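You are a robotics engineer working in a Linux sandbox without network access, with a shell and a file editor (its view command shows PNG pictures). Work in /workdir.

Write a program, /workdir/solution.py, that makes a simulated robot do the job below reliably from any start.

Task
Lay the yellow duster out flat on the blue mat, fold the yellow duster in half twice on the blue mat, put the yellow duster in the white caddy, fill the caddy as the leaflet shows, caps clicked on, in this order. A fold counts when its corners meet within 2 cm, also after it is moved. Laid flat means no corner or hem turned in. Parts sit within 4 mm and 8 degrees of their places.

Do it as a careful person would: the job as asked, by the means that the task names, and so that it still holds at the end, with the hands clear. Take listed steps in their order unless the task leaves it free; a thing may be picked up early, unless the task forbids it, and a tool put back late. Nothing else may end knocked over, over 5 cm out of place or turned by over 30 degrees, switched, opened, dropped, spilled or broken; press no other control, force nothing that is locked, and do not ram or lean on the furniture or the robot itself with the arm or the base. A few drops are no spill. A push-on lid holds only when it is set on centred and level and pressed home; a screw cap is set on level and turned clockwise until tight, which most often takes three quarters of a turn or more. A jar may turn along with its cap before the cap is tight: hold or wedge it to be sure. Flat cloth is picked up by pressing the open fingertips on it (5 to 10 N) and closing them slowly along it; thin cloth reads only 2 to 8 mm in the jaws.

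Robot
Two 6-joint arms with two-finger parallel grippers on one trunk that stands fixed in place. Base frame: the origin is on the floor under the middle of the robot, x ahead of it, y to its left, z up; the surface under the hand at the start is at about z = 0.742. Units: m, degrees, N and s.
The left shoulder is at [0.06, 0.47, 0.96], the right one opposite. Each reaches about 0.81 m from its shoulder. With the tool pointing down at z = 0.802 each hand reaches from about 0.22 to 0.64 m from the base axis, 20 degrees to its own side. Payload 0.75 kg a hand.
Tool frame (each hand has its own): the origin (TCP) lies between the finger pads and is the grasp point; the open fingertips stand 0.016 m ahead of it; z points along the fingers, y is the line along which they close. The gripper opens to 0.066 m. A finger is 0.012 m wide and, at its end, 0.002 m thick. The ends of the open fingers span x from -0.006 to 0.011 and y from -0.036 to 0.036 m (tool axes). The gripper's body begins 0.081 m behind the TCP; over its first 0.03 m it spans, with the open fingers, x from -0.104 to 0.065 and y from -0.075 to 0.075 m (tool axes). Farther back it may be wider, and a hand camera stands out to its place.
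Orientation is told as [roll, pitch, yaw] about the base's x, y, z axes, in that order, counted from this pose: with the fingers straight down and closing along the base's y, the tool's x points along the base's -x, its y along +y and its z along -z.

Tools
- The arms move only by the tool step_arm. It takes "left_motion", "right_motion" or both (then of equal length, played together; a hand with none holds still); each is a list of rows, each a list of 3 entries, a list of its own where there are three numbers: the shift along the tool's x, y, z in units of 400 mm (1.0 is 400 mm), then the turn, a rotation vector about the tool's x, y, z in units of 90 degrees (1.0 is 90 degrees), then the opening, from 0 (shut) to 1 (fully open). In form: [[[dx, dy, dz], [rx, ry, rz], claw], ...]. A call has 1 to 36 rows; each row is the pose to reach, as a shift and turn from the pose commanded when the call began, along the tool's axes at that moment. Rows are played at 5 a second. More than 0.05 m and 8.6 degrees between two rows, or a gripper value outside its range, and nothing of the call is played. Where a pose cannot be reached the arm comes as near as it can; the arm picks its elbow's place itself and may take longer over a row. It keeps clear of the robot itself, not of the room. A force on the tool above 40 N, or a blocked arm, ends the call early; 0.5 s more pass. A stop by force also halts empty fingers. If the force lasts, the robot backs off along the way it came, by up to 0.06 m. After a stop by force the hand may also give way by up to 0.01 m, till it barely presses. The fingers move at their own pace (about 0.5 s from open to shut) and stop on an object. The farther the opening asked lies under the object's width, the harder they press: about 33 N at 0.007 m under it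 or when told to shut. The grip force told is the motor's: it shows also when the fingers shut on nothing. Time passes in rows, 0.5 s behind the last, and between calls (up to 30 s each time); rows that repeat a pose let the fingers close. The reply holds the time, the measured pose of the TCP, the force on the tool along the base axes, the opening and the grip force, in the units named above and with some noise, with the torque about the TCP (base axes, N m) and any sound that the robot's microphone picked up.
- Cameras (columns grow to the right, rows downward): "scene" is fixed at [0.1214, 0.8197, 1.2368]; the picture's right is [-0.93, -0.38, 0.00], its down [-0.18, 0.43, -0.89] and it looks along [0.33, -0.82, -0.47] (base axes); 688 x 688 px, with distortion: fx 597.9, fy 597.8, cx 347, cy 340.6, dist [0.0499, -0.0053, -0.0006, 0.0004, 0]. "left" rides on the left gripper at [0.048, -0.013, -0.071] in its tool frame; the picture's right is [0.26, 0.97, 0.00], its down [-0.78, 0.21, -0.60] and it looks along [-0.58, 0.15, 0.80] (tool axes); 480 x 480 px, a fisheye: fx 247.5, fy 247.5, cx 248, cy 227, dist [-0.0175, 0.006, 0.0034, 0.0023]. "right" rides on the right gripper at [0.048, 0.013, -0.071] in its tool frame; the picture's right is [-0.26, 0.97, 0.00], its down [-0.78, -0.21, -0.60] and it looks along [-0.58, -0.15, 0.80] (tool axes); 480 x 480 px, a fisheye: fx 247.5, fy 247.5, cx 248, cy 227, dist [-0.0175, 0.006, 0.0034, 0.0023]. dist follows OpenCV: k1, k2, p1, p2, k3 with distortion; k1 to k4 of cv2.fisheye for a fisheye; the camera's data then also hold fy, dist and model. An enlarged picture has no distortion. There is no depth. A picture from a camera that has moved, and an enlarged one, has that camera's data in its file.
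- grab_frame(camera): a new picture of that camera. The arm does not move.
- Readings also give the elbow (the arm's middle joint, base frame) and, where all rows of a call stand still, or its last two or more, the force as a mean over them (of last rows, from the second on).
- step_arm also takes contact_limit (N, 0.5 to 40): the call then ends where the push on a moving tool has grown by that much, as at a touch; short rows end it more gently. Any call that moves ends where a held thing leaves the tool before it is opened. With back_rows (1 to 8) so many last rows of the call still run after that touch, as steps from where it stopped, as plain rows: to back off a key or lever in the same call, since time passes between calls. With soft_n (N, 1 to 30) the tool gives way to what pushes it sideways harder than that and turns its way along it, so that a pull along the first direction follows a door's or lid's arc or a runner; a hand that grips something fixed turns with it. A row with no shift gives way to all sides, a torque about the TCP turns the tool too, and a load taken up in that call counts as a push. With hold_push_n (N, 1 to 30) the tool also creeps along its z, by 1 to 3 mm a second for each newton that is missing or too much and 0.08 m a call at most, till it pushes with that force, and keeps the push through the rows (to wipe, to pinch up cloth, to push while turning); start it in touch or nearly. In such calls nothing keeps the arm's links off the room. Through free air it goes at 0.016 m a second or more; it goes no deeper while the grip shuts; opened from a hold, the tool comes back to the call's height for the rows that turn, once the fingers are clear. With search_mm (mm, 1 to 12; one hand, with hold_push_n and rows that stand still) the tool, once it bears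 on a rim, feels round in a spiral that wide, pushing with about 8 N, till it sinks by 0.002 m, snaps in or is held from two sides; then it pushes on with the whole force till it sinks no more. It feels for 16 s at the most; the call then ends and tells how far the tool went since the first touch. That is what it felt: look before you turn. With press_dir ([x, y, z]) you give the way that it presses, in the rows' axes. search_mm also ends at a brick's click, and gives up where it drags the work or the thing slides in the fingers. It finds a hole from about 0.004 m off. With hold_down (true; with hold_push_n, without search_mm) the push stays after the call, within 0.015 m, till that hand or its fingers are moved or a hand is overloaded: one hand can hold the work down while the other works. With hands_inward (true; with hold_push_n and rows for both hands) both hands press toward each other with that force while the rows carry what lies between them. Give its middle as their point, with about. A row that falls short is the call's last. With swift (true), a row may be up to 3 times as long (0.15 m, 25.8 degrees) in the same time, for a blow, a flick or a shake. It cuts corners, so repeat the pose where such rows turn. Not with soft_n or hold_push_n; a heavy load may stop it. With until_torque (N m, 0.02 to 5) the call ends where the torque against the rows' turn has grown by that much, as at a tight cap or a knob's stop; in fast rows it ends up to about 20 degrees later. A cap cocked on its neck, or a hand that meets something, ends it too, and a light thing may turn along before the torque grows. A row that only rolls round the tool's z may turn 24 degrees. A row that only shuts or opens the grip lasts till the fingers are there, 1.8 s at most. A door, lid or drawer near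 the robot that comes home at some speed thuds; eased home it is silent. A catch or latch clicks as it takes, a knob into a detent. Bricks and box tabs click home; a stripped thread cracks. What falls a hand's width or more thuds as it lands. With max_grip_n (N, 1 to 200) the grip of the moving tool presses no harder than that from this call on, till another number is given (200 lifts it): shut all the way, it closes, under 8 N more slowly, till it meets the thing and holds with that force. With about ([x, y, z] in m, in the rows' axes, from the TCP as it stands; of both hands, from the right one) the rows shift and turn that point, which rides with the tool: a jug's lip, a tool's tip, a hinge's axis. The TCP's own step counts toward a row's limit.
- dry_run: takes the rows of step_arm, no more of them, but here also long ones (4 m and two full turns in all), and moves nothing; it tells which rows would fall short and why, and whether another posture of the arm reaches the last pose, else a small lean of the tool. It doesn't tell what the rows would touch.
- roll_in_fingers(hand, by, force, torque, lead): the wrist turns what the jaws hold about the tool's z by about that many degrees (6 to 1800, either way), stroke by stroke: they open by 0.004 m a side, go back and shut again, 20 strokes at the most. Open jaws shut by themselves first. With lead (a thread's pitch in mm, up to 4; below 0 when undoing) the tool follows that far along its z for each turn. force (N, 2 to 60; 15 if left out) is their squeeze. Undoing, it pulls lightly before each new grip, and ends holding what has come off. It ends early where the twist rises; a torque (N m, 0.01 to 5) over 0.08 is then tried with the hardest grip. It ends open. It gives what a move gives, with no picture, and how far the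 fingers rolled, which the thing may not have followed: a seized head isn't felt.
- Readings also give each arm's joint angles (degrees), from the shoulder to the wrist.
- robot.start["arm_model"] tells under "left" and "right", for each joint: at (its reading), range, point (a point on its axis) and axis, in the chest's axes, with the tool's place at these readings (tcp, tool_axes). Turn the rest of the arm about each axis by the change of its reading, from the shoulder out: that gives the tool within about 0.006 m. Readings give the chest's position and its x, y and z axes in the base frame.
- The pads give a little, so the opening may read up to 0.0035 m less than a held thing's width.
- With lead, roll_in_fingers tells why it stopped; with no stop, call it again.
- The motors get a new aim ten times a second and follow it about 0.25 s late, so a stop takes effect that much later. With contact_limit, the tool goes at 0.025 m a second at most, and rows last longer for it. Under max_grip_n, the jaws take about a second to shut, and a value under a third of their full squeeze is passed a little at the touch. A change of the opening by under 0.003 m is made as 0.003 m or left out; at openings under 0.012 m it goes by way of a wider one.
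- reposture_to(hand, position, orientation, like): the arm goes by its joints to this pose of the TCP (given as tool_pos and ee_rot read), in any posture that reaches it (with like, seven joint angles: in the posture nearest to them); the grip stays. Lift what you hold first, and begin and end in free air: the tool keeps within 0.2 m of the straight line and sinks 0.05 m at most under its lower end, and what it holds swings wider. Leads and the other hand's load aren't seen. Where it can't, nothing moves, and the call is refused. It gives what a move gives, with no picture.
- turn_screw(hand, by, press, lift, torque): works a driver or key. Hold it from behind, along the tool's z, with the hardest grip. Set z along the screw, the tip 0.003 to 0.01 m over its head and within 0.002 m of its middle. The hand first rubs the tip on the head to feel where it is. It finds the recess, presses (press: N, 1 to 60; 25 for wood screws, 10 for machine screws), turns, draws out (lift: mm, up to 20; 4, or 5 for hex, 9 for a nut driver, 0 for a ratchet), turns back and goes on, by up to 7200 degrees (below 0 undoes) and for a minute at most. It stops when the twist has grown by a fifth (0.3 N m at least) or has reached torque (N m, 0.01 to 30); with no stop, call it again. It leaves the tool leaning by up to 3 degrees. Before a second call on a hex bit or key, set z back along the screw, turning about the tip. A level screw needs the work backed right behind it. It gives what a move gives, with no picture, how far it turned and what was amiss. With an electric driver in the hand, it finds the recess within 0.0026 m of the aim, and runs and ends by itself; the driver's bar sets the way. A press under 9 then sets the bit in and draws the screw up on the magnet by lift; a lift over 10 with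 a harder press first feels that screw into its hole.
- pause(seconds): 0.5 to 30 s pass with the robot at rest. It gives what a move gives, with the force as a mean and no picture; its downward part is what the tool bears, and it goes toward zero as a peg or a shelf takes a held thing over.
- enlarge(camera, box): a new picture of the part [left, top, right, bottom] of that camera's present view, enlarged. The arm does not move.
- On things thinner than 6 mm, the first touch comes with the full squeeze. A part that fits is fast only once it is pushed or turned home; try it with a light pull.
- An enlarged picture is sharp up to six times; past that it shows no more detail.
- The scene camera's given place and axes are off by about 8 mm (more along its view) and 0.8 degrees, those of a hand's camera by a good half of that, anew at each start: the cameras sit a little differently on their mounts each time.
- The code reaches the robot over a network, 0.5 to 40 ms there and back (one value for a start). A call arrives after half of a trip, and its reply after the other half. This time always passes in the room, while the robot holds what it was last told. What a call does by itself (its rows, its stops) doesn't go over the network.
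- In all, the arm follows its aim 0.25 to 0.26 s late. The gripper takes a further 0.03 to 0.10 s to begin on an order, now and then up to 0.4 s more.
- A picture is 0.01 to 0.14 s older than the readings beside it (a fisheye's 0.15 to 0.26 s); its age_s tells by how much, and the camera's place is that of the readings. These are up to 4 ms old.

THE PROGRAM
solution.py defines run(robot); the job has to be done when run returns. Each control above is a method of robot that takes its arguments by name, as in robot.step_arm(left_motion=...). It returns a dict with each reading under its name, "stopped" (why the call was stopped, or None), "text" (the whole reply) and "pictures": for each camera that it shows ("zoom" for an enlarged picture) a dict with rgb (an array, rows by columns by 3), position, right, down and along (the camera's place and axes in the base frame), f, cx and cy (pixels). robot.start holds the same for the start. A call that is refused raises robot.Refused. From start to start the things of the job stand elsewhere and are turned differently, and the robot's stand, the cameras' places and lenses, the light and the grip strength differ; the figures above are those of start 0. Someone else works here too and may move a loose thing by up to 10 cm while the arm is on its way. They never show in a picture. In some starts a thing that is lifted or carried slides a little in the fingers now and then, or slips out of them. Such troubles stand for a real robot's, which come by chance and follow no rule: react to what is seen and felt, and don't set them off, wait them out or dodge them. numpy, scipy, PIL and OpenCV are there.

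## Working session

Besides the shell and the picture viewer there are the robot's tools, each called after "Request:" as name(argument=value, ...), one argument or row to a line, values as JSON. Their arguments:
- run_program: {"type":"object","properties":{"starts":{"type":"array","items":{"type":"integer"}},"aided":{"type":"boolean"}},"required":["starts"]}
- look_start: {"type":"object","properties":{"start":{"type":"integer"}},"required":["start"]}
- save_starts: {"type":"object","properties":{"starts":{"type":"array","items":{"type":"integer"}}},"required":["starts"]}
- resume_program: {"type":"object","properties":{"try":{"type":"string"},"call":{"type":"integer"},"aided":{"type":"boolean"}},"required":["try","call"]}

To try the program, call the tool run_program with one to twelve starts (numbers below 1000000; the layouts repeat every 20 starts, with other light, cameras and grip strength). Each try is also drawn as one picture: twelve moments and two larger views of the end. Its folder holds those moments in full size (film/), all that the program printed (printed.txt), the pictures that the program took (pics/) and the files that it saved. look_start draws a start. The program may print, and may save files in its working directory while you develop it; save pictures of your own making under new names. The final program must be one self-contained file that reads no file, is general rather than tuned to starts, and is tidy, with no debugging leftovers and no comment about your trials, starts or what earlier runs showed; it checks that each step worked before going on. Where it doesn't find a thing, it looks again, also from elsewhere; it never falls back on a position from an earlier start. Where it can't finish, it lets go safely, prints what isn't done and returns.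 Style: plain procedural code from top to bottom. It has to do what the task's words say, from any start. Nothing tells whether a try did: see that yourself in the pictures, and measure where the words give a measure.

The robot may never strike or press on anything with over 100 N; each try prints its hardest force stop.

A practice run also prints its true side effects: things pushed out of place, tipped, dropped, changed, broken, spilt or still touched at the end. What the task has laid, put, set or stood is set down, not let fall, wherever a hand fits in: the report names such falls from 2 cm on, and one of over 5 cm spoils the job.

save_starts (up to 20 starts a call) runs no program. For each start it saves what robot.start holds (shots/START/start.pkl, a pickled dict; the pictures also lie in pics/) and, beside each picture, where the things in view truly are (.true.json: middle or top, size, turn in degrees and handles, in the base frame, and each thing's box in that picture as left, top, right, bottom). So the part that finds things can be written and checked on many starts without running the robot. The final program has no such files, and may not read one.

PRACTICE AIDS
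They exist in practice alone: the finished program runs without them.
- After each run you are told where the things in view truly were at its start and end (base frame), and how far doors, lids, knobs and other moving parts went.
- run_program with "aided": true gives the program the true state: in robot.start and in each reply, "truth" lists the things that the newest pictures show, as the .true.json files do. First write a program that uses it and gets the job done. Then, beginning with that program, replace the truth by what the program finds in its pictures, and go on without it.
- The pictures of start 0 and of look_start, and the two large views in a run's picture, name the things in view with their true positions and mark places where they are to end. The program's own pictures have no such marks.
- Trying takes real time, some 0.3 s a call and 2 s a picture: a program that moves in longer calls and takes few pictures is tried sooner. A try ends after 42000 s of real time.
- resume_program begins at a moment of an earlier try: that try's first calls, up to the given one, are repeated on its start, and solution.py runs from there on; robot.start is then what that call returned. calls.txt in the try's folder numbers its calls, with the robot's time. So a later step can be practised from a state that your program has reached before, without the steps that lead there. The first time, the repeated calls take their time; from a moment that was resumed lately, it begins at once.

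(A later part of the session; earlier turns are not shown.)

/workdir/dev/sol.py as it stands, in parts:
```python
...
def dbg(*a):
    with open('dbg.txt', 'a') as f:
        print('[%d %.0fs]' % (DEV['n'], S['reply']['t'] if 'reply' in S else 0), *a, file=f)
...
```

```bash
cd /workdir && python3 dev/stat20.py '045_*' 2>&1 | head -60; cat dev/stat20.py; cat dev/devtools.py
```

```text
5520 Az[4,4,1,6] hang 10,0,19 0,0,22 9,9,20 20,19,22                 FOLD2 10,1,1 0,0,1 -2,12,2 14,14,10                 
5520 Az[8,1,8,8] hang 6,-27,11 0,0,12 15,-7,18 32,9,14               FOLD2 7,-1,1 0,0,4 -3,0,10 18,11,10                 
5520 Az[1,1,1,6] FOLD2 16,0,3 0,0,1 -1,313,1 4,308,4                 
5521 Az[5,1,4,6] FOLD2 13,-10,6 0,0,1 13,313,3 11,294,7              
5521 Az[6,1,1,10] hang 5,-22,19 0,0,18 12,-7,21 15,19,30              FOLD2 2,-8,1 0,0,8 10,5,5 17,5,15                   
5522 Az[1,1,1,7] hang 19,-2,9 0,0,11 13,12,9 11,29,18                FOLD2 18,-2,1 0,0,2 2,13,1 4,8,10                   
5522 Az[1,1,3,5] hang 12,-11,8 0,0,7 -14,1,12 2,13,13                FOLD2 10,-1,1 0,0,3 -16,4,7 -1,8,9                  
5522 Az[1,1,1,1] hang 8,-8,13 0,0,12 -9,-3,6 -12,1,21                FOLD2 9,-7,1 0,0,3 -10,14,1 -16,3,3                 
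5523 Az[5,1,1,8] hang 16,-14,4 0,0,13 9,-1,14 -8,12,37               FOLD2 14,7,1 0,0,2 -10,9,1 -17,-10,9                
5523 Az[7,1,1,8] hang 2,-20,14 0,0,16 -9,-10,14 -15,11,33            FOLD2 2,0,1 0,0,4 -12,7,1 -8,-2,13                  
5524 Az[2,1,1,6] hang 21,-16,10 0,0,11 20,-9,10 36,9,17              FOLD2 21,2,1 0,0,7 21,4,4 39,-1,13                  
5526 Az[3,1,1,9] hang 4,-15,12 0,0,6 -32,-3,37 -27,8,49              FOLD2 4,-12,1 0,0,4 -38,-30,1 -34,-38,11            
5528 Az[6,1,10,8] hang 15,-17,31 0,0,45 42,3,8 24,12,27               FOLD2 21,4,1 0,0,6 35,31,17 22,23,7                 
5529 Az[4,1,2,10] hang 7,-25,7 0,0,15 -8,4,12 -12,24,35               FOLD2 13,17,1 0,0,1 -3,15,3 -7,5,8                  
5529 Az[3,6,1,3] hang 30,6,3 0,0,17 -9,19,17 0,22,32                 FOLD2 33,16,2 0,0,1 -12,6,1 3,-7,6                  
5529 Az[2,2,3,5] hang 32,-5,2 0,0,12 24,6,17 29,13,29                FOLD2 32,10,2 0,0,1 4,3,5 6,-10,6                   
5532 Az[6,1,4,16] hang 14,-20,19 0,0,24 6,3,32 12,19,44               FOLD2 12,-2,1 0,0,4 0,0,7 14,3,18                   
5532 Az[4,4,1,8] hang 16,-18,6 0,0,12 6,22,22 3,32,29                FOLD2 12,1,1 0,0,1 2,2,5 4,0,15                     
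5537 Az[5,1,4,4] hang 8,-24,8 0,0,8 22,-5,13 13,2,36                 FOLD2 13,-1,1 0,0,3 11,2,4 4,-16,5                  
5537 Az[3,1,4,9] hang 50,-58,1 0,0,18 1,1,20 -4,2,53                 FOLD2 50,23,1 0,0,2 -1,0,5 -5,-28,9                 
5537 Az[7,6,1,2] hang 11,-11,17 0,0,17 -5,6,19 -2,10,28              FOLD2 14,1,1 0,0,1 -11,0,1 -5,-4,4                  
5538 Az[6,1,3,6] hang -146,134,15 0,0,1 -43,82,1 -147,150,23         FOLD2 -151,67,1 0,0,1 -33,78,10 -144,69,6           
5538 Az[1,1,1,5] hang 69,-37,1 0,0,15 -2,1,13 -28,12,56              FOLD2 65,-17,15 0,0,2 -3,5,3 -26,-31,7              
5550 Az[6,1,6,6] hang -73,51,18 0,0,8 -11,29,1 -87,66,40             FOLD2 -68,-15,1 0,0,14 6,33,12 -81,-32,1            
import sys,glob,re,numpy as np
for pat in sys.argv[1:]:
 for d in sorted(glob.glob('/workdir/runs/'+pat)):
    order=None; on=False
    for l in open(d+'/dbg.txt'):
        t=re.match(r'\[(\d+) (\d+)s\] (.*)',l)
        if not t: continue
        n,s,r=t.groups()
        if r.startswith('ORDER'): order=eval(r[6:])
        m=re.match(r'T (\w+) ([\d.]+) (\[[^\]]*\]) (\[\[.*\]\])',r)
        if m and order:
            C=np.array(eval(m[4]))[order]
            if m[1]=='ALIGNED': on=True; line=d[-4:]+' Az'+str(C[:,2].tolist())
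            if on and m[1] in('hang','FOLD2'): line+=' '+m[1]+' '+' '.join('%d,%d,%d'%(c[0]-C[1][0],c[1]-C[1][1],c[2]) for c in C).ljust(46)
            if on and m[1]=='FOLD2': print(line.replace(', ',',')); on=False

# ================= development only =================
import os, pickle, time, json, traceback
np.set_printoptions(precision=4, suppress=True, linewidth=170)
DEV = dict(log=[], t0=time.time(), n=0)
def dbg(*a):
    with open('dbg.txt', 'a') as f:
        print('[%d %.0fs]' % (DEV['n'], S['reply']['t'] if 'reply' in S else 0), *a, file=f)
def start_no():
    return int(os.getcwd().split('start')[-1].split('_')[0])
class Spy:
    def __init__(s, robot): s.r = robot; s.start = robot.start; s.Refused = robot.Refused
    def __getattr__(s, name):
        def call(**kw):
            r = getattr(s.r, name)(**kw)
            DEV['n'] += 1
            if r.get('truth'): DEV['truth'] = {**DEV.get('truth', {}), **{t['name'] + ('2' if t['name'] == 'white caddy' and 'centre' in t else ''): t for t in r['truth']}}
            e = {k: v for k, v in r.items() if k not in ('pictures',)}
            e.update(n=DEV['n'], wall=time.time() - DEV['t0'], call=name, kw=kw, aim=dict(S.get('aim', {})), command=dict(S.get('command', {})))
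            DEV['log'].append(e)
            if r.get('stopped'): dbg('STOP', r['stopped'])
            for k in r:
                if 'sound' in k or 'heard' in k: dbg('SOUND', k, r[k])
            return r
        return call
def truth(name): return DEV['truth'][name]
_look = look
def look(camera, around=None):
    v = _look(camera, around)
    v['n'] = DEV['n']
    DEV['log'][-1]['view'] = {k: x for k, x in v.items() if k != 'rgb'}
    DEV['log'][-1]['view']['_live'] = v if 'mat' not in S else None
    return v
def state(): return {k: v for k, v in S.items() if k not in ('robot', 'tables')}
def checkpoint(name):
    pickle.dump((DEV['n'], state()), open('ck_%s.pkl' % name, 'wb')); dbg('CHECKPOINT', name, DEV['n'])
def restore(robot, path):
    n, st = pickle.load(open(path, 'rb')); S.clear(); S.update(st); S['robot'] = robot; DEV['n'] = n; S.setdefault('adrift', set()); S['tables'] = {}
def dev_run(robot, body):
    spy = Spy(robot)
    DEV['truth'] = {t['name'] + ('2' if t['name'] == 'white caddy' and 'centre' in t else ''): t for t in robot.start.get('truth') or []}
    try: body(spy)
    except Exception:
        dbg(traceback.format_exc()); print(traceback.format_exc().strip().split("\n")[-1])
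    finally:
        for e in DEV['log']:
            if 'view' in e:
                live = e['view'].pop('_live')
                if live is not None: e['view'].update(p=live['p'], R=live['R'])
        dbg('wall', round(time.time() - DEV['t0']))
        pickle.dump((DEV['log'], state()), open('log.pkl', 'wb'))
def to_mine(p):
    t = truth('blue mat')['top']; p = np.array(p, float)
    return (p - [t[0], t[1], 0]) @ turn_z(S['mat'][2]).T + [S['mat'][0], S['mat'][1], 0]
def true_corners(): return to_mine(truth('yellow duster')['own_corners'])
def tcloth(tag=''):
    if 'yellow duster' in DEV.get('truth', {}): dbg('T', tag, *tgaps(), ((true_corners() - [0, 0, MAT_Z]) * 1000).round().astype(int).tolist())
def load_run(name):
    import glob
    d = glob.glob('/workdir/runs/' + name)[0]
    log, st = pickle.load(open(d + '/log.pkl', 'rb')); S.clear(); S.update(st); S.setdefault('adrift', set()); S['tables'] = {}
    files = [f for f in sorted(glob.glob(d + '/pics/*.png'), key=lambda f: int(os.path.basename(f).split('_')[0])) if not os.path.basename(f).startswith('000')]
    es = [e for e in log if 'view' in e]
    files = files[len(files) - len(es):] if len(files) > len(es) else files
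    for e, f in zip(es, files): e['view']['file'] = f; e['view']['truth'] = e.get('truth')
    return log, [e['view'] for e in es]
def img(v):
    if 'rgb' not in v: v['rgb'] = cv2.imread(v['file'])[..., ::-1].copy()
    return v
def grid(ims, cols, out='/workdir/v/a.png'):
    h = max(i.shape[0] for i in ims); w = max(i.shape[1] for i in ims)
    ims = [np.pad(i, ((0, h - i.shape[0]), (0, w - i.shape[1]), (0, 0))) for i in ims]
    while len(ims) % cols: ims.append(ims[0] * 0)
    cv2.imwrite(out, np.vstack([np.hstack(ims[i:i + cols]) for i in range(0, len(ims), cols)])[..., ::-1])
def true_parts():
    for n, t in [('bottle', 'screen mist bottle'), ('tube', 'swab tube'), ('brush', 'lens brush'), ('blower', 'air blower'), ('bottle cap', 'bottle cap'), ('tube cap', 'tube cap')]:
        if t in DEV['truth']: S['parts'][n] = (at_height(to_mine(truth(t)['centre']), 0.74), UP)
    m = truth('blue mat')['top']; S['caddy'] = np.r_[to_mine([m[0] - .047, m[1] - .335, 0])[:2], S['mat'][2]]
def plan_image(cloth, marks=(), half=0.25, n=330, centre=None):
    c = cloth['centre'] if centre is None else centre
    xs = c[0] + np.linspace(half, -half, n); ys = c[1] + np.linspace(half, -half, n)
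    P = np.stack([*np.meshgrid(xs, ys, indexing='ij'), np.full((n, n), MAT_Z)], -1)
    ims = [sample(v['rgb'], project(v, P)) for v in cloth['views'][:2]]
    im = np.ascontiguousarray(np.where((ims[0].max(2) < 0.6 * ims[-1].max(2))[..., None], ims[-1], ims[0]))
    px = lambda p: (int(round((c[1] + half - p[1]) / (2 * half) * (n - 1))), int(round((c[0] + half - p[0]) / (2 * half) * (n - 1))))
    for p in cloth['outline'][::3]: cv2.circle(im, px(p), 0, (255, 0, 0), -1)
    for i, t in enumerate(cloth['tips']): cv2.putText(im, str(i), px(t['at'] - 0.015 * t['inward'] + [-.005, .005]), 0, 0.4, (255, 255, 255), 1)
    for p in cloth.get('true', []): cv2.circle(im, px(p), 4, (255, 0, 255) if p[2] > 0.752 else (0, 0, 0), 1)
    for p in marks: cv2.drawMarker(im, px(p), (0, 255, 0), cv2.MARKER_CROSS, 9, 2)
    return im
def tgaps():
    if 'yellow duster' not in DEV.get('truth', {}): return ''
    C = true_corners(); return truth('yellow duster')['lies_open'], np.round([norm(C[i] - C[j]) * 1000 for i, j in ((0, 1), (1, 2), (2, 3), (3, 0), (0, 2), (1, 3))]).astype(int).tolist()
def snap(cloth, marks=(), tag=''):
    marks = [g[0] + g[1] @ TIP for g in marks.values()] if isinstance(marks, dict) else marks or ()
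    if 'yellow duster' in DEV.get('truth', {}) and DEV['log'][-1].get('truth') is not None:
        cloth['true'] = true_corners(); cloth['open'] = truth('yellow duster')['lies_open']
    im = plan_image(cloth, marks)
    cv2.putText(im, '%d n%d %s open %s' % (start_no(), DEV['n'], tag, cloth.get('open')), (3, 12), 0, 0.42, (255, 255, 255), 1)
    cv2.imwrite('snap_%04d.png' % DEV['n'], im[..., ::-1])
    pickle.dump({**{k: x for k, x in cloth.items() if k not in ('views', 'cells')}, 'tag': tag, 'marks': marks,
                 'views': [v['n'] for v in cloth['views']]}, open('cloth_%04d.pkl' % DEV['n'], 'wb'))

TN = {'bottle': 'screen mist bottle', 'tube': 'swab tube', 'brush': 'lens brush', 'blower': 'air blower', 'bottle cap': 'bottle cap', 'tube cap': 'tube cap'}
def off_truth(name, place):
    t = DEV.get('truth', {}).get(TN[name])
    if not t or 'blue mat' not in DEV['truth']: return ''
    return 'err %s tilt %.1f/%s' % (((middle_of(name, place) - to_mine(t['centre'])) * 1000).round(1).tolist(), np.degrees(np.arccos(min(1, place[1][2]))), t.get('tilt'))
def load_truth(log):
    DEV['truth'] = {}
    for l in log:
        for t in l.get('truth') or []: DEV['truth'].setdefault(t['name'] + ('2' if t['name'] == 'white caddy' and 'centre' in t else ''), t)
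def true_off(name):
    T = DEV.get('truth', {}); t = T.get(TN[name])
    if not t: return ''
    if name in CAP_ON:
        b = CAP_ON[name][0]; ref = np.array(T[TN[b]]['centre']) + [0, 0, CAP_ON[name][1] - PARTS[b][1] / 2 + PARTS[name][1] / 2]
    else:
        if 'white caddy' not in T: return ''
        ref = np.array(T['white caddy']['top']) + [WELL_ROW, WELLS[name][0], PARTS[name][1] / 2]
    return ((np.array(t['centre']) - ref) * 1000).round(1).tolist(), t.get('tilt')
def peek(hand, tag, half=0.04, scene=True):
    dbg('P', tag, 'w', width(hand), 'f', S['reply'][hand + '_grip_force'], 'F', S['reply'][hand + '_force'], 'miss', (miss(hand) * 1000).round(1).tolist()); tcloth(tag)
    if V.get('peek'):
        p, R = pose(hand); tip = p + R @ TIP
        box = np.array([tip + half * np.array([a, b, c]) for a in (-1, 1) for b in (-1, 1) for c in (-0.5, 0.5)])
        cam = hand if half < 0.06 else 'scene'
        im = cv2.resize(look(cam, box)['rgb'], (400, 400), interpolation=cv2.INTER_AREA)
        cv2.putText(im, '%d %s' % (DEV['n'], tag), (3, 16), 0, 0.55, (255, 255, 255), 1); cv2.imwrite('peek_%04d.png' % DEV['n'], im[..., ::-1])
def variant():
    f='/workdir/dev/queue.txt'; lines=open(f).read().strip().split('\n')
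    open(f,'w').write('\n'.join(lines[1:] or lines)); dbg('VARIANT',lines[0]); return eval(lines[0])
def saved_cloth(path): return pickle.load(open('/workdir/runs/'+path,'rb'))
def mark(tag, cloth=None):
    if 'yellow duster' in DEV.get('truth', {}):
        if tag == 'FLAT':
            C = true_corners(); o = np.argsort(C[:, 0])
            T = sorted(o[:2], key=lambda i: -C[i, 1]); B = sorted(o[2:], key=lambda i: -C[i, 1])
            DEV['round'] = DEV.get('round', -1) + 1
            V.update(round_variant(DEV['round']))
            dbg('ROUND', DEV['round'], round_variant(DEV['round'])); dbg('ORDER', [int(i) for i in (T[1], B[1], B[0], T[0])])
        tcloth(tag)
    if cloth is not None:
        checkpoint('%s%d' % (tag, DEV.get('round', 0)))
        if tag != 'FLAT': snap(cloth, (), tag)
def round_variant(r): return {}
```

```bash
cd /workdir && cat src/i_unfold.py src/g_clothsee.py
```

```text
# ---------------------------------------------------------------- laying the duster out

PATIENCE = 3600                          # after so many seconds the duster is not opened out any more


def by_nearness(corners):
    """The near and the far corners of a quadrangle, each by the hand on its side."""
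    turns = [np.roll(corners, -i, 0) for i in range(4)]
    near_left, near_right, far_right, far_left = max(turns, key=lambda c: unit(c[2] + c[3] - c[0] - c[1])[0])
    return {"left": near_left, "right": near_right}, {"left": far_left, "right": far_right}


def is_corner(cloth, point):
    return any(norm(tip["at"] - point) < 0.011 and 60 < tip["angle"] < 112 for tip in cloth["tips"])


def is_hem(cloth, a, b, shortest, straight=0.022):
    return is_corner(cloth, a) and is_corner(cloth, b) and shortest < norm(a - b) < SIDE_LENGTH + 0.02 and bulge(cloth["outline"], a, b) < straight


def is_flat(cloth):
    corners = cloth["corners"]
    return cloth["share"] > 0.98 and all(is_hem(cloth, a, b, 0.299, 0.012) for a, b in zip(corners, np.roll(corners, 1, 0)))


def is_nearly_flat(cloth):
    corners = cloth["corners"]
    return cloth["share"] > 0.9 and all(norm(a - b) > 0.27 and bulge(cloth["outline"], a, b) < 0.026 for a, b in zip(corners, np.roll(corners, 1, 0)))


def fetch(cloth, toward, attempt):
    """Take the duster by one corner, if it can be the farthest toward a direction, and drag it out on the mat."""
    inset, opening = ((0.022, 0.04), (0.032, 0.05), (0.045, 0.04))[attempt % 3]
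    tips = sorted(cloth["tips"], key=lambda tip: 0.0006 * max(0, tip["angle"] - 110) - tip["at"] @ toward)
    for tip in tips + [dict(at=cloth["centre"], inward=-toward)]:
        hands = sorted(HANDS, key=lambda hand: SIDE[hand] * (-0.08 - tip["at"][1]))
        for hand in hands if (tip["at"] + inset * tip["inward"])[0] > S["mat"][0] - MAT_HALF[0] + 0.01 else []:
            for _, goal in corner_options(hand, tip["at"], tip["inward"], inset, opening, 0.3)[:1]:
                snap(cloth, {hand: goal}, 'fetch')  #DBG
                return pinch({hand: goal}) and drag_out(hand)
    return False


def promise(cloth, a, b, kite):
    """How well the duster should open when it hangs from two tips. What hung lowest last time lies nearest, and is a true corner."""
    length = norm(a["at"] - b["at"])
    sharp = np.prod([np.interp(tip["angle"], [100, 140], [1, 0.5]) for tip in (a, b)])
    if kite:
        return np.exp((length - 0.4) / 0.05) * sharp
    lowest = min(a["at"][0], b["at"][0]) - cloth["outline"][:, 0].min()
    return (sharp * np.exp(-((length - 0.295) / 0.07) ** 2) * np.interp(lowest, [0.01, 0.1], [1, 0.6])
            * np.interp(bulge(cloth["outline"], a["at"], b["at"]), [0.01, 0.06], [1, 0.4]))


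def best_pair(cloth, kite, attempt):
    """Poses with which to take the duster by the two tips that promise most, or None.

    Where two corners may lie on each other, the pinch is set back so that it takes the upper one alone."""
    pairs = [(promise(cloth, left, right, kite), left, right) for left in cloth["tips"] for right in cloth["tips"]
             if norm(left["at"] - right["at"]) > 0.15 and abs(wrap(angle_of(left["at"] - right["at"]) - 90)) < 100]
    best = None
    for worth, left, right in sorted(pairs, key=lambda pair: -pair[0]):
        if best is not None and worth < best[0]:
            break
        skew, options = wrap(angle_of(left["at"] - right["at"]) - 90), {}
        for hand, tip in zip(HANDS, (left, right)):
            doubled = not kite and cloth["share"] < 0.7 and tip["angle"] > 72
            inset, opening = (((0.038, 0.036), (0.055, 0.04), (0.022, 0.036)) if doubled else ((0.025, 0.044), (0.035, 0.05), (0.02, 0.044)))[attempt % 3]
            options[hand] = corner_options(hand, tip["at"], tip["inward"], inset, opening, 0.3, skew - SIDE[hand] * 35)
        found = pair_poses(options)
        if found and (best is None or worth * (1 - 0.03 * found[0]) > best[0]):
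            best = worth * (1 - 0.03 * found[0]), found[1]


def spread_away(goals):
    """Lift the duster by two points and lay it down away from the robot; aslant if it hangs by its diagonal."""
    centre = work_centre()
    near = np.array([max(0.27, centre[0] - 0.21), centre[1]])
    if not pinch(goals):
        return False
    hang_up(near, 0.33, 90, 0.02)
    if not still_held():
        return False
    span = stretch(0.39)
    if span < 0.325:
        lay_down(near, centre + [0.15, 0], 0.33, 90, span)
    else:
        carry(line_ways([(near + [0.01, 0.04], 0.27, 62, span)]))
        lay_down(near + [0.01, 0.04], np.array([centre[0] + 0.07, S["mat"][1] - 0.005]), 0.27, 62, span)
    let_go(HANDS)
    return True


def near_corner_poses(corners, inset, opening, gives=None):
    near, far = by_nearness(corners)
    inward = {h: unit(unit(far[h] - near[h]) + unit(near[OTHER[h]] - near[h])) for h in HANDS}
    found = pair_poses({h: corner_options(h, near[h] + (gives[h] if gives else 0), inward[h], inset, opening, 3) for h in HANDS})
    return found and found[1]


def square_at(centre, turn=0.0):
    return centre + SIDE_LENGTH / 2 * np.array([[-1, -1], [1, -1], [1, 1], [-1, 1]]) @ turn_z(turn)[:2, :2].T


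def spread_toward(cloth, attempt):
    """Lift the duster by its near corners, lay it down toward the robot and spread the corners out again."""
    inset, opening, give = 0.018 + 0.004 * (attempt % 2), 0.032 + 0.006 * (attempt % 2), 0.003
    centre, near = work_centre(), by_nearness(cloth["corners"])[0]
    goals = near_corner_poses(cloth["corners"], inset, opening)
    ends = near_corner_poses(square_at(centre), inset, opening, {h: np.array([0, -SIDE[h] * give]) for h in HANDS})
    snap(cloth, goals, 'toward')  #DBG
    if not goals or not ends or not pinch(goals, {h: (give + 0.002) * unit(near[OTHER[h]] - near[h]) for h in HANDS}):
        return False
    far = np.array([min(centre[0] + 0.21, 0.69), centre[1]])
    span = SIDE_LENGTH - inset * 2 ** 0.5 - 2 * give
    hang_up(far, 0.32, 90, held_span() - span)
    if not still_held():
        return False
    lay_down(far, centre + [inset / 2 ** 0.5 - SIDE_LENGTH / 2 + 0.008, 0], 0.32, 90, span)
    unpinch(ends, {h: np.array([-0.004, SIDE[h] * (give + 0.005)]) for h in HANDS})
    return True


def iron(points, inward, pulls):
    """Skim out over two points of the hem, to knock flat what stands up there, and on the way pull them out."""
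    options, runs = {}, {}
    for hand in HANDS:
        for runs[hand] in np.outer([-0.026, -0.014, 0.0], inward[hand]):
            options[hand] = corner_options(hand, points[hand], inward[hand], 0.028, STROKING, 0, None, [0.03 * inward[hand], pulls[hand] + runs[hand]])
            if options[hand]:
                break
    found = pair_poses({hand: options[hand] for hand in HANDS if options[hand]})
    dbg('iron', found and list(found[1]), *[(pulls[h] * 1000).round().tolist() for h in HANDS])  #DBG
    if found:
        goals = {h: raised(goal, 0.002) for h, goal in found[1].items()}
        approach({h: slid(goal, 0.03 * inward[h]) for h, goal in goals.items()})
        move({h: [raised(slid(goal, 0.025 * inward[h]), 0.004), raised(goal, 0.004)] for h, goal in goals.items()}, step=0.012)
        stroke(goals, pulls)
        move({h: [goal, slid(goal, runs[h]), raised(slid(goal, runs[h]), 0.04)] for h, goal in lifted_off(goals, 0.004).items()}, step=0.012)


def smooth(cloth):
    """Stroke the corners, and the sides if they are drawn in, out to where they lie when the duster is flat."""
    corners, centre = cloth["corners"], cloth["corners"].mean(0)
    ideal = square_at(centre, np.degrees(np.angle(((corners - centre) @ [1, 1j] * 1j ** -np.arange(4)).sum())) + 135)
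    (near, far), (ideal_near, ideal_far) = by_nearness(corners), by_nearness(ideal)
    across = {h: unit(ideal_near[OTHER[h]] - ideal_near[h]) for h in HANDS}
    waist = {h: edge_at(cloth, centre, across[h]) for h in HANDS}
    lack = SIDE_LENGTH - norm(waist["left"] - waist["right"])
    if lack > 0.012:
        iron(waist, across, {h: -(lack / 2 + 0.003) * across[h] for h in HANDS})
    for row, ideal_row in ((near, ideal_near), (far, ideal_far)):
        inward = {h: unit(centre - row[h]) for h in HANDS}
        iron(row, inward, {h: at_most(ideal_row[h] - row[h] - 0.004 * inward[h], 0.03) for h in HANDS})


def lay_flat(cloth, toward):
    """Open the duster out, beginning with its corner that lies toward a direction. Returns what is seen of it when it is flat."""
    last, best, idle, spreads, smoothings = None, 0.0, 0 if cloth["share"] > 0.45 else 9, 0, 0
    for step in range(100):
        near, whole = by_nearness(cloth["corners"])[0], on_mat(cloth["corners"])
        best, idle = (cloth["share"], 0) if last and cloth["share"] > best + 0.08 else (best, idle + (last != "smoothed"))
        dbg('STEP', step, last, round(cloth['share'], 3), (norm(cloth['corners'] - np.roll(cloth['corners'], 1, 0)) * 1000).round().tolist(), [int(is_corner(cloth, c)) for c in cloth['corners']], tgaps()); tcloth('step')  #DBG
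        if last == "smoothed" and whole and is_flat(cloth):
            return cloth
        if S["reply"]["t"] > PATIENCE:
            break
        if smoothings < (2 if cloth["share"] < 0.95 else 3) and whole and is_nearly_flat(cloth):
            snap(cloth, {}, 'smooth')  #DBG
            smooth(cloth)
            last, smoothings = "smoothed", smoothings + 1
        elif idle > 5 or not on_mat(cloth["centre"], 0.06):
            last, best, smoothings = "kite" if fetch(cloth, toward, step) else None, 0.0, 0
            toward = direction(180 + 40 * (step % 3 - 1)) if last else toward
        elif last != "missed" and (cloth["share"] > 0.88 and norm(near["left"] - near["right"]) > 0.28
                                   or cloth["share"] > 0.72 and is_hem(cloth, near["left"], near["right"], 0.285 if last == "laid" else 0.295)):
            last, spreads, smoothings = "spread" if spread_toward(cloth, spreads) else "missed", spreads + 1, 0
        else:
            goals = best_pair(cloth, last == "kite", idle)
            snap(cloth, goals, 'pair')  #DBG
            last, idle, smoothings = ("laid", idle, 0) if goals and spread_away(goals) else (last, idle + 1, 0)
        cloth = find_cloth(work_centre() if last else cloth["centre"])
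    raise GiveUp("the duster does not lie flat")


# ---------------------------------------------------------------- seeing the duster

SIDE_LENGTH = 0.313
CELL = 0.0015
PLAN = np.stack([*np.meshgrid(np.arange(0.15, 0.87, CELL), np.arange(-0.6, 0.68, CELL), indexing="ij")], -1)


def cloth_mask(view):
    h, s, v = hsv(view)
    sure = tidy((h > 40) & (h < 62) & (s > 0.5) & (v > 25), 2)
    return tidy((h > 38) & (h < 90) & (s > 0.25) & grow(sure, 8))


def bare_mask(view):
    """Where the mat, the table or the caddy is seen."""
    h, s, v = hsv(view)
    return ((h > 150) & (h < 250) & (s > 0.15) & (v > 50) & ((h > 196) | (s < 0.4))) | ((s < 0.3) & (v > 100))


def footprint(views, heights):
    """The cells of the plan over which, at one of the heights, some camera sees the duster and none sees past it."""
    masks = [(cloth_mask(view), bare_mask(view)) for view in views]
    found = np.zeros(PLAN.shape[:2], bool)
    for z in heights:
        points = np.dstack([PLAN, np.full(PLAN.shape[:2], MAT_Z + z)])
        seen, past = np.zeros_like(found), np.zeros_like(found)
        for view, (cloth, bare) in zip(views, masks):
            pixels = project(view, points)
            seen |= sample(cloth.astype(np.float32), pixels) > 0.5
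            past |= sample((bare & ~cloth).astype(np.float32), pixels) > 0.5
        found |= seen & ~past
    labels, count = ndimage.label(tidy(found, 2))
    sizes = np.bincount(labels.ravel())[1:]
    return ndimage.binary_fill_holes(labels == 1 + sizes.argmax()) if count and sizes.max() * CELL ** 2 > 0.004 else None


def outline_of(cells, spacing=0.002):
    """Evenly spaced points round a footprint, anticlockwise."""
    contour = max(cv2.findContours(cells.astype(np.uint8), cv2.RETR_EXTERNAL, cv2.CHAIN_APPROX_NONE)[0], key=len)[:, 0]
    points = ndimage.gaussian_filter1d(PLAN[contour[:, 1], contour[:, 0]], 1.0, axis=0, mode="wrap")
    if cv2.contourArea(points.astype(np.float32), True) < 0:
        points = points[::-1]
    points = np.vstack([points, points[:1]])
    along = np.r_[0, np.cumsum(norm(np.diff(points, axis=0)))]
    marks = np.arange(0, along[-1], spacing)
    return np.c_[np.interp(marks, along, points[:, 0]), np.interp(marks, along, points[:, 1])]


def cross(a, b):
    return a[..., 0] * b[..., 1] - a[..., 1] * b[..., 0]


def inner_angles(outline, span):
    ahead, behind = np.roll(outline, -span, 0) - outline, np.roll(outline, span, 0) - outline
    return np.degrees(np.arctan2(cross(ahead, behind), (ahead * behind).sum(1))) % 360


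def outline_tips(outline):
    """The outline's convex vertices: place, inward direction, angle and index."""
    angles = inner_angles(outline, 10)
    found = []
    for i in np.flatnonzero((angles < 150) & (angles == ndimage.minimum_filter1d(angles, 21, mode="wrap"))):
        ahead = np.roll(outline, -i, 0)
        behind = np.roll(ahead[::-1], 1, 0)
        a, b = unit(ahead[13] - ahead[3]), unit(behind[13] - behind[3])
        found.append(dict(at=outline[i], inward=unit(unit(ahead[18] - ahead[0]) + unit(behind[18] - behind[0])), index=i,
                          angle=np.degrees(np.arctan2(cross(a, b), a @ b))))
    return found


def bulge(outline, a, b):
    """How far the outline strays from the straight line between two of its points, the shorter way round."""
    i, j = sorted(norm(outline - point).argmin() for point in (a, b))
    between = outline[i:j + 1] if j - i < len(outline) / 2 else np.vstack([outline[j:], outline[:i + 1]])
    return np.abs(cross(between - a, unit(b - a))).max()


def edge_at(cloth, near, inward):
    """The point of the outline on the line through a point, on the side that inward points away from."""
    off = cloth["outline"] - near
    return near + inward * (off[np.abs(cross(off, inward)) < 0.012] @ inward).min()


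def survey_pose(hand, centre, height=1.13):
    heading = bearing(hand, centre)
    out = min(0.46, norm(centre[:2] - S["shoulder"][hand][:2]) - 0.13)
    return at_height(S["shoulder"][hand][:2] + out * direction(heading), height), facing(heading, 8), JAW


def box_round(centre, half, top=MAT_Z):
    return np.array([[centre[0] + a * half, centre[1] + b * half, z] for a in (-1, 0, 1) for b in (-1, 0, 1) for z in (MAT_Z, top)])


def quad_of(outline):
    """The four corners of a roughly rectangular outline, anticlockwise, and those of the least rectangle round it."""
    box = cv2.boxPoints(cv2.minAreaRect((outline * 1000).astype(np.float32))).astype(float) / 1000
    box = box if cross(box[1] - box[0], box[2] - box[1]) > 0 else box[::-1]
    outward = unit(box - np.roll(box, 1, 0)) + unit(box - np.roll(box, -1, 0))
    return np.array([sharpened(outline, i) for i in (outline @ outward.T).argmax(0)]), box


def sharpened(outline, index):
    """Where the two sides of a rounded vertex meet."""
    ahead = np.roll(outline, -index, 0)
    behind = np.roll(ahead[::-1], 1, 0)
    (p, a), (q, b) = [(side[5:12].mean(0), unit(side[14:22].mean(0) - side[5:12].mean(0))) for side in (ahead, behind)]
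    shift = p + a * cross(q - p, b) / (cross(a, b) + 1e-9) - outline[index]
    return outline[index] + shift * min(1, 0.008 / norm(shift))


def describe_cloth(views, heights=(0.002, 0.012, 0.024)):
    cells = footprint(views, heights)
    if cells is None:
        return None
    outline = outline_of(cells)
    corners, box = quad_of(outline)
    return dict(views=views, outline=outline, tips=outline_tips(outline), centre=PLAN[cells].mean(0),
                share=cells.sum() * (CELL / SIDE_LENGTH) ** 2, corners=corners, box=box)


def survey(centre, half=0.25):
    """Look down on the duster from two places: with both hands, or with one where it lies to a side."""
    if abs(centre[1]) < 0.21:
        travel({hand: survey_pose(hand, centre) for hand in HANDS}, hold=1)
        return describe_cloth([look(hand, box_round(centre, half)) for hand in HANDS])
    hand, views = "left" if centre[1] > 0 else "right", []
    for shift in ([0.06, 0.05], [0.0, -0.12]):
        R = facing(bearing(hand, centre), 8)
        p = pulled_in(hand, at_height(centre + np.multiply(shift, [1, SIDE[hand]]), 1.02), R)
        travel({hand: (p, R, JAW), OTHER[hand]: rest_pose(OTHER[hand])}, hold=1)
        views.append(look(hand, box_round(centre, 0.7 * half)))
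    return describe_cloth(views)


def find_cloth(near, half=0.25):
    """Look for the duster about a place, and then all over the table."""
    for spot in [near] + list(S["mat"][:2] + np.array([[0, 0], [-0.1, 0.34], [-0.05, -0.34], [0.15, 0.3]])):
        cloth = survey(spot, half)
        if cloth is not None and np.abs(cloth["outline"] - spot).max() > 0.96 * half:
            cloth = survey(cloth["centre"], 0.28)
        if cloth is not None:
            return cloth
        half = 0.3
    raise GiveUp("the duster was not found")


def cloth_light(view):
    """The logarithm of the duster's brightness, far less beside it; where fingers are in the way; and where the duster is."""
    if "light" not in view:
        light, seen = np.log(view["rgb"][..., :2].astype(np.float32).mean(2) + 5), cloth_mask(view)
        view["light"] = np.dstack([np.where(seen, light, light - 0.6), grow(finger_mask(view), 14), seen]).astype(np.float32)
    return view["light"]


def edges_at(view, at, outward):
    """The edges that are met on the way out through a point, each as a point and a direction. The last is the outline.

    The edge of a layer that lies on another shows as a thin dark line."""
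    along = np.array([-outward[1], outward[0], 0])
    out, across, slopes = np.arange(-0.045, 0.06, 0.0005), np.arange(-0.011, 0.0111, 0.001), np.arange(-0.3, 0.31, 0.05)
    outward, drops = at_height(outward, 0), []
    for slope in slopes:
        points = at + (out[:, None] + slope * across)[..., None] * outward + across[:, None] * along
        light, hidden, seen = cv2.split(sample(cloth_light(view), project(view, points), 1))
        light = ndimage.gaussian_filter1d(ndimage.uniform_filter1d(light, 5, axis=1), 1.0, axis=0)
        lines = ndimage.grey_closing(light, size=(13, 1)) - light
        steps = np.roll(light, 2, 0) - np.roll(light, -2, 0) - 0.15
        drops.append(np.median(np.maximum(lines, steps) * (ndimage.maximum_filter(hidden, 7) < 0.5), axis=1)[:-2])
    drop = np.max(drops, axis=0)
    drop[:6] = 0
    last = np.flatnonzero((seen[:, len(across) // 2] > 0.5) & (hidden[:, len(across) // 2] < 0.5))
    peaks = signal.find_peaks(drop, 0.04, distance=5, prominence=0.025)[0]
    return [((at + out[i] * outward)[:2], unit(along + slopes[np.array(drops)[:, i - 1:i + 2].sum(1).argmax()] * outward)[:2])
            for i in peaks if len(last) and i < last[-1] + 4]


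def top_corner(view, near, sides):
    """The corner of the uppermost layer, looked for about a point; sides are the two outward directions there."""
    corner = near[:2] - 0.02 * (sides[0] + sides[1])
    edges = [(corner, sides[1]), (corner, sides[0])]
    for i in (0, 1, 0, 1):
        found = edges_at(view, at_height(corner - 0.014 * sides[1 - i], near[2]), sides[i])
        if not found:
            return None
        edges[i] = found[0]
        (p, a), (q, b) = edges
        corner = p + a * cross(q - p, b) / cross(a, b)
    return corner


def outer_corners(view, near, sides):
    """The corners of the duster's outline about a point that point out between two directions, and the corner of the angle that just holds them."""
    steps = np.arange(-0.06, 0.04, 0.0005)
    plan = near[:2] + steps[:, None, None] * sides[0] + steps[:, None] * sides[1]
    pixels = project(view, np.dstack([plan, np.full(plan.shape[:2], near[2])]))
    seen, hidden = sample(cloth_mask(view).astype(np.float32), pixels) > 0.5, sample(cloth_light(view), pixels, 1)[..., 1] > 0.5
    contours = cv2.findContours(seen.astype(np.uint8), cv2.RETR_EXTERNAL, cv2.CHAIN_APPROX_NONE)[0]
    if not contours:
        return [], near[:2]
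    cells = max(contours, key=len)[:, 0]
    reach = ndimage.gaussian_filter1d(cells.sum(1).astype(float), 1, mode="wrap")
    peaks = signal.find_peaks(np.roll(reach, -reach.argmin()), prominence=4)[0] + reach.argmin()
    close = cells[np.abs(cells - cells[reach.argmax()]).max(1) < 70]
    return ([plan[row, column] for column, row in cells[peaks % len(cells)] if min(row, column) > 10 and not hidden[row, column]],
            plan[close[:, 1].max(), close[:, 0].max()])


def on_mat(points, margin=0.0):
    return (np.abs((points - S["mat"][:2]) @ turn_z(S["mat"][2])[:2, :2]) < MAT_HALF - margin).all()


def ground_at(xy):
    """The height of what a thing lies or stands on there."""
    if "caddy" in S and np.abs((xy[:2] - S["caddy"][:2]) @ turn_z(S["caddy"][2])[:2, :2]).max() < TRAY_HALF:
        return FLOOR_Z
    return MAT_Z if on_mat(xy[:2]) else TABLE_Z
```

```bash
cd /workdir && sed -n '/^def square_up/,/^def sweep_axes/p' dev/src_043/j_fold.py; sed -n '/^def second_fold/,/^def square_up/p' dev/src_043/j_fold.py | tail -50; cat dev/stat18.py | head -40
```

```text
def square_up(cloth):
    """Stroke the upper half of the folded duster onto the lower one, which is uncovered first. Tells whether the corners then meet."""
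    corner, sides = loose_corner(cloth, "left")
    hovers, bottom, pulls = go_over_corners({"left": (corner, sides)}), None, 0
    for attempt in range(7 if hovers else 0):
        top, lower, margins = read_corner("left", corner, sides, 4)
        tcloth('sq%d' % attempt)  #DBG
        if top is None:
            return False
        if bottom is None and lower and (len(margins) > 1 or pulls > 2):
            bottom = lower[0]
        if bottom is None and pulls > 2:
            return False
        if bottom is None:
            hem, pulls = top + max(margins + [0.0]) * sides[0] - 0.018 * sides[1], pulls + 1
            spot = hem - 0.153 * sides[0] if V['reveal'] == 'far' else hem - 0.008 * sides[0]
            dbg('REVEAL', V['reveal'])  #DBG
            stroke_from(hovers, {"left": spot}, {"left": -0.013 * sides[0]}, 4)
            continue
        slide = bottom + V['over'] * sides[1] - top
        if norm(slide) < 0.004 + 0.0007 * attempt:
            return True
        stroke_from(hovers, {"left": top - 0.016 * sides.sum(0)}, {"left": at_most(slide, 0.04)}, 4)
    return False


def sweep_axes(hand, points, inward):
def second_fold(cloth, hem):
    """Lift the strip by its middle and lay it down toward the caddy.

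    At the open side a margin of the lower hem is laid bare: the fingertips pinch that, and the pads take the upper hem with it."""
    far, outer, inner = by_nearness(cloth["corners"])[1], far_hand(), OTHER[far_hand()]
    inward = -loose_corner(cloth, "left")[1][0]
    hem, crease = edge_at(cloth, hem, inward), edge_at(cloth, (far["left"] + far["right"]) / 2 + [0, V['c_off']], -inward)

    def poses(inset):
        leaning = [option for option in pinch_options(inner, hem + inset * inward, angle_of(inward), 0.044, 20, angle_of(inward))
                   if -option[1][1][2, 2] < np.cos(np.radians(26))]
        found = pair_poses({inner: leaning, outer: pinch_options(outer, crease - 0.003 * inward, angle_of(inward), 0.044, 20, angle_of(inward))})
        return found and found[1]

    goals, inset = poses(0.01), 0.01
    snap(cloth, goals, 'strip')  #DBG
    if not goals:
        return False
    travel({inner: raised(goals[inner], 0.05), outer: raised(slid(goals[outer], [0.01, SIDE[outer] * 0.17]), 0.13)}, hold=1)
    for attempt in range(4):
        hem, bare = hem_at(look(inner, box_round(hem + 0.01 * inward, 0.045)), hem, inward)
        dbg('hem', hem.round(4), crease.round(4), 'bare', round(bare * 1000))  #DBG
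        inset = max(0.009, bare - V['n_gap'])
        goals = poses(inset) or goals
        if bare > V['bare'] or attempt == 3:
            break
        pushing = {inner: raised(slid(goals[inner], (bare + 0.017 - inset) * inward), 2 * LAYER)}
        approach(pushing)
        stroke(pushing, {inner: (V['bare'] + 0.004 - bare) * inward})
        move({inner: [lifted_off(pushing, 0.02)[inner], raised(goals[inner], 0.05)]}, step=0.025, hold=1)
    move({outer: [raised(slid(goals[outer], [0.01, SIDE[outer] * 0.06]), 0.06), raised(goals[outer], 0.05)]})
    if not pinch(goals, force=7):
        return False
    peek(inner, 'lifted', 0.059)  #DBG
    x = (grip_of("left")[0] + grip_of("right")[0])[0] / 2
    end = np.array([x, max(S["mat"][1] - MAT_HALF[1] + 0.035, -0.1) if outer == "right" else 0.0])
    reach = np.sqrt(0.72 ** 2 - (grip_of("right")[0][0] - S["shoulder"]["right"][0]) ** 2) + S["shoulder"]["right"][1]
    return fold_over(np.array([x, min(end[1] + 0.23, reach)]), end, 90 + SIDE[inner] * 90, -0.003, 0.137)


def square_up(cloth):
import sys,glob,re,numpy as np
rows=[]
for pat in sys.argv[1:]:
  for d in sorted(glob.glob('/workdir/runs/'+pat)):
    order=None; cur={}
    for l in open(d+'/dbg.txt'):
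        t=re.match(r'\[(\d+) (\d+)s\] (.*)',l)
        if not t: continue
        r=t[3]
        if r.startswith('ORDER'): order=eval(r[6:]); cur={'id':d.split('/')[-1].replace('start','')}; rows.append(cur)
        m=re.match(r'T (\w+) ([\d.]+) (\[[^\]]*\]) (\[\[.*\]\])',r)
        if m and m[1]=='FOLD2' and order:
            C=np.array(eval(m[4]))[order]
            cur['F']=(round(max(np.linalg.norm(a-b) for a in C for b in C)),round(max(np.linalg.norm((a-b)[:2]) for a in C for b in C)),[(C[i]-C[1])[:2].tolist() for i in(0,2,3)],C[:,2].tolist())
        m=re.match(r'(SIZE[A2ET]) (\w+) (\[\d+, \d+\])',r)
        if m: cur[m[1]]=eval(m[3])
        if r.startswith('read') and 'F' in cur and 'read' not in cur: cur['read']=r[r.index(']')+1:].replace('.0','')
for c in sorted([c for c in rows if 'SIZE2' in c and 'F' in c],key=lambda c:c['SIZE2'][0]):
    print(c['id'],'A',c.get('SIZEA'),c['SIZE2'],c['F'],c.get('read'))
```

```bash
cd /workdir && cat > dev/stat27.py <<'E'
import sys,glob,re,numpy as np
for pat in sys.argv[1:]:
 for d in sorted(glob.glob('/workdir/runs/'+pat)):
    order=None; on=False
    for l in open(d+'/dbg.txt'):
        t=re.match(r'\[(\d+) (\d+)s\] (.*)',l)
        if not t: continue
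        n,s,r=t.groups()
        if r.startswith('ORDER'): order=eval(r[6:])
        m=re.match(r'T (\w+) ([\d.]+) (\[[^\]]*\]) (\[\[.*\]\])',r)
        if m and m[1]=='FOLD2': on=True; prev=None; line=d[-14:-10]+d[-4:]; k=0
        if on and r.startswith('stroked'): line+='\n      S'+re.sub(r'\.0| ','',r[8:]); k+=1
        if m and order and on:
            C=np.array(eval(m[4]))[order]
            if prev is None: line+=' '+' '.join('%d,%d'%tuple((c-C[1])[:2]) for c in C[[0,2,3]])
            elif np.abs(C-prev).max()>2: line+='  d: '+' '.join('%d,%d,%d'%tuple(c) for c in C-prev)
            prev=C
            if m[1] in('EVEN2','step','END'):
                on=False
                if k: print(line)
E
python3 dev/stat27.py '042_*' '043_*' '044_*' '045_*'
```

```text
/0424800 2,-9 -2,4 2,6
      S('l',[13,-0],[0,1],-1,0)  d: 0,0,1 1,1,3 13,10,0 13,9,-1
      S('l',[-15,-10],[2,1],-2,1)  d: 0,0,-1 -4,-3,-2 -12,-7,-3 -17,-10,0
      S('l',[6,-2],[-1,-0],-1,1)  d: 0,0,1 0,0,2 2,-3,1 4,-1,5
/0424842 11,-3 -4,-1 5,1
      S('l',[13,1],[-0,1],-3,1)  d: -1,0,0 3,-1,-1 4,-1,-1 2,0,-1
      S('l',[13,1],[-0,-0],-2,0)  d: 0,0,0 3,1,0 4,1,1 3,2,0
      S('l',[13,1],[0,1],-1,0)
      S('l',[-7,2],[-1,0],0,0)  d: 0,0,0 -1,1,0 -1,0,-2 -5,1,-1
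/0424863 7,-3 17,3 37,3
      S('l',[-39,2],[0,0],1,1)  d: 1,0,0 -14,-3,-2 -37,-6,-1 -40,0,0
/0424926 21,-2 -5,3 8,4
      S('l',[13,-0],[-1,0],-3,0)  d: 0,0,0 1,-1,0 3,-1,0 1,1,-1
      S('l',[13,-0],[0,1],-3,0)  d: 3,-1,0 2,0,0 0,1,0 0,0,0
      S('l',[13,-0],[0,1],-4,0)
      S('l',[-12,3],[1,-1],-2,0)  d: 0,0,0 -1,0,0 -4,0,-2 -9,1,-1
/0424968 13,3 0,1 8,2
      S('l',[13,-0],[0,1],-1,0)  d: 0,0,0 4,2,1 4,2,-1 -1,-3,0
      S('l',[13,-0],[-0,-1],-1,-1)  d: 0,0,0 0,0,0 9,9,0 10,10,-1
      S('l',[-15,-6],[0,1],-1,1)  d: 0,0,0 0,-1,-1 -8,-3,-1 -15,-5,-4
/0424989 5,2 31,5 37,-6
      S('l',[-32,11],[0,0],-1,0)  d: -1,0,-3 -2,0,-3 -13,3,-1 -34,-1,-1
      S('l',[-3,11],[1,-1],-1,0)  d: 1,0,0 -1,0,0 -2,0,0 -3,0,1
      S('l',[2,12],[0,-0],-1,0)  d: -1,0,0 2,4,0 3,6,-1 0,6,-4
/0425010 9,-4 2,8 11,11
      S('l',[13,1],[0,0],-4,0)  d: 0,0,0 3,0,0 2,-1,0 2,0,1
      S('l',[13,1],[1,1],-3,-1)
      S('l',[13,1],[-1,0],-4,1)
      S('l',[-9,2],[-1,0],-3,0)  d: 0,0,0 0,0,0 -1,0,1 -5,0,-1
/0425031 38,14 21,10 21,1
      S('l',[-21,1],[1,1],0,0)  d: 0,0,0 0,0,-2 -1,0,-1 -6,-1,-4
      S('l',[-12,2],[-1,-1],-1,-1)
      S('l',[-12,2],[0,1],0,0)
      S('l',[-13,3],[0,-1],-1,-1)
      S('l',[-12,2],[0,-0],0,-1)
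      S('l',[-11,2],[-0,-1],0,-2)
      S('l',[-12,4],[-0,-1],-1,0)
/0435073 0,-6 3,7 9,6
      S('l',[13,-1],[-2,-3],0,0)  d: 0,0,0 0,0,0 14,7,-1 15,8,-1
      S('l',[-25,-11],[-0,-1],-1,2)  d: 0,0,0 -9,-6,-1 -18,-9,0 -26,-10,-5
      S('l',[6,-3],[1,2],0,0)  d: 0,0,0 0,0,1 3,-3,1 4,-2,2
/0435094 6,-7 -4,3 3,3
      S('l',[-8,3],[1,-0],-1,0)  d: 0,1,0 0,0,-1 -5,1,-1 -9,-2,3
/0435115 28,3 24,3 53,4
      S('l',[-40,-1],[2,0],-1,1)  d: 0,1,0 -2,0,0 -40,-11,-4 -41,-4,-3
      S('l',[-11,2],[1,-0],-2,0)  d: 0,0,0 0,0,0 -11,-1,-1 -12,2,0
      S('l',[29,12],[-5,-3],-4,1)  d: 0,-1,0 23,6,0 27,16,-3 20,6,9
      S('l',[-20,-6],[1,-0],0,0)  d: 0,1,0 -15,-8,0 -32,-20,1 -31,-10,-8
      S('l',[11,7],[0,-1],-2,1)  d: 0,0,0 3,1,0 3,4,0 -5,-3,1
      S('l',[17,8],[-1,0],-3,1)  d: 3,-1,5 6,1,0 6,2,-1 5,-2,-3
      S('l',[12,8],[1,-0],-2,1)  d: 2,1,-3 3,1,0 3,4,0 3,8,-1
/0435179 8,3 -6,4 8,11
      S('l',[13,0],[-0,1],-3,1)  d: 0,0,0 2,0,0 3,-1,0 2,-1,-3
      S('l',[13,0],[-0,-0],-4,2)  d: 0,0,0 1,-2,1 6,2,0 3,1,0
      S('l',[13,0],[-0,1],-4,1)  d: 1,0,0 3,1,0 4,1,0 1,-2,1
      S('l',[-9,0],[0,0],-1,0)  d: 0,0,0 -5,-1,-1 -6,0,0 -7,1,-2
/0435182 2,-2 13,5 4,-23
      S('l',[13,0],[0,1],-2,0)  d: 0,0,0 0,0,-1 1,-1,-1 3,0,-1
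      S('l',[-5,26],[1,-0],-2,1)  d: 0,0,0 0,4,1 2,13,-2 -6,22,0
/0435232 0,-11 12,9 22,8
      S('l',[-23,-3],[0,-0],-1,0)  d: 0,0,0 -1,0,0 -8,-3,-2 -17,-3,-3
/0435241 -2,-11 31,34 36,35
      S('l',[13,-1],[-0,0],-4,0)
      S('l',[13,-1],[-1,1],-3,-1)  d: 0,-1,0 0,0,0 -1,-1,0 12,0,-2
      S('l',[13,-1],[0,0],-3,0)
      S('l',[-34,-20],[-0,-0],-3,1)  d: 0,0,0 0,0,0 0,0,0 -30,-15,0
      S('l',[-16,-15],[-0,-1],-3,-1)  d: 0,1,0 -4,-4,0 -5,-3,0 -11,-9,-1
      S('l',[-5,-9],[-1,-0],-4,1)
      S('l',[-4,-7],[-1,0],-4,1)  d: 0,-2,0 -1,-2,0 -2,-1,0 -3,-3,0
/0455520 10,1 -2,12 14,14
      S('l',[-13,-1],[0,0],-1,0)  d: 0,0,0 -1,0,0 -9,-3,-1 -9,1,0
      S('l',[-13,-1],[1,1],-1,0)  d: 0,0,0 0,0,0 -7,-2,0 -15,-4,-2
/0455520 7,-1 -3,0 18,11
      S('l',[-17,-2],[-0,-0],-1,1)  d: 0,0,0 -2,-2,-4 -12,-3,-3 -17,-1,0
      S('l',[-11,1],[-1,-1],-1,-1)
      S('l',[-11,1],[-1,-1],-1,0)  d: 0,0,0 -1,0,0 -3,1,-1 -10,0,-2
/0455520 20,8 4,0 5,-12
      S('l',[1,22],[-0,-1],-1,0)  d: 0,0,-2 1,1,2 3,11,-2 2,15,-2
      S('l',[-0,10],[-1,-0],-1,0)  d: 0,0,0 0,0,-3 1,8,0 0,7,-2
      S('l',[-1,10],[-0,0],-1,0)
/0455521 2,-8 10,5 17,5
      S('l',[-14,-1],[-0,-0],-1,0)  d: 0,0,0 -1,0,-2 -7,-1,1 -13,-1,0
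/0455522 9,-7 -10,14 -16,3
      S('l',[5,11],[1,-0],-3,1)  d: 0,0,0 0,0,0 -1,0,0 1,5,-2
/0455523 2,0 -12,7 -8,-2  d: 0,0,0 0,0,-1 -1,0,0 -2,0,-3
      S('l',[-1,9],[0,-0],0,0)  d: 0,0,0 0,0,0 0,0,0 0,7,-2
/0455529 13,17 -3,15 -7,5
      S('l',[4,10],[1,1],-1,0)  d: 0,0,0 0,0,0 0,1,1 2,5,2
      S('l',[5,7],[1,-1],-1,0)
/0455529 32,10 4,3 6,-10  d: 0,0,1 0,0,0 -2,1,-3 0,1,-1
      S('l',[-2,18],[-0,-1],-1,0)  d: 0,0,-2 0,0,0 0,5,0 -2,7,0
      S('l',[-2,11],[1,-1],-1,0)  d: 1,0,0 0,0,0 -2,4,-1 -3,4,-1
      S('l',[4,11],[0,0],-1,0)
      S('l',[2,10],[-1,-1],-1,0)
/0455532 12,-2 0,0 14,3  d: 0,0,0 0,0,0 -1,0,-1 -1,2,-3
      S('l',[-14,0],[1,0],-2,1)  d: 0,0,0 -1,-1,-2 -8,-1,-2 -13,-1,2
      S('l',[-10,0],[0,-1],-1,0)  d: 0,0,0 0,0,0 -3,0,-1 -9,-2,0
/0455537 13,-1 11,2 4,-16
      S('l',[1,16],[1,1],-1,1)  d: 0,0,0 1,2,0 0,8,-2 -1,10,0
      S('l',[1,14],[1,0],-1,0)  d: 0,0,0 0,-1,0 -1,-1,0 0,5,0
```

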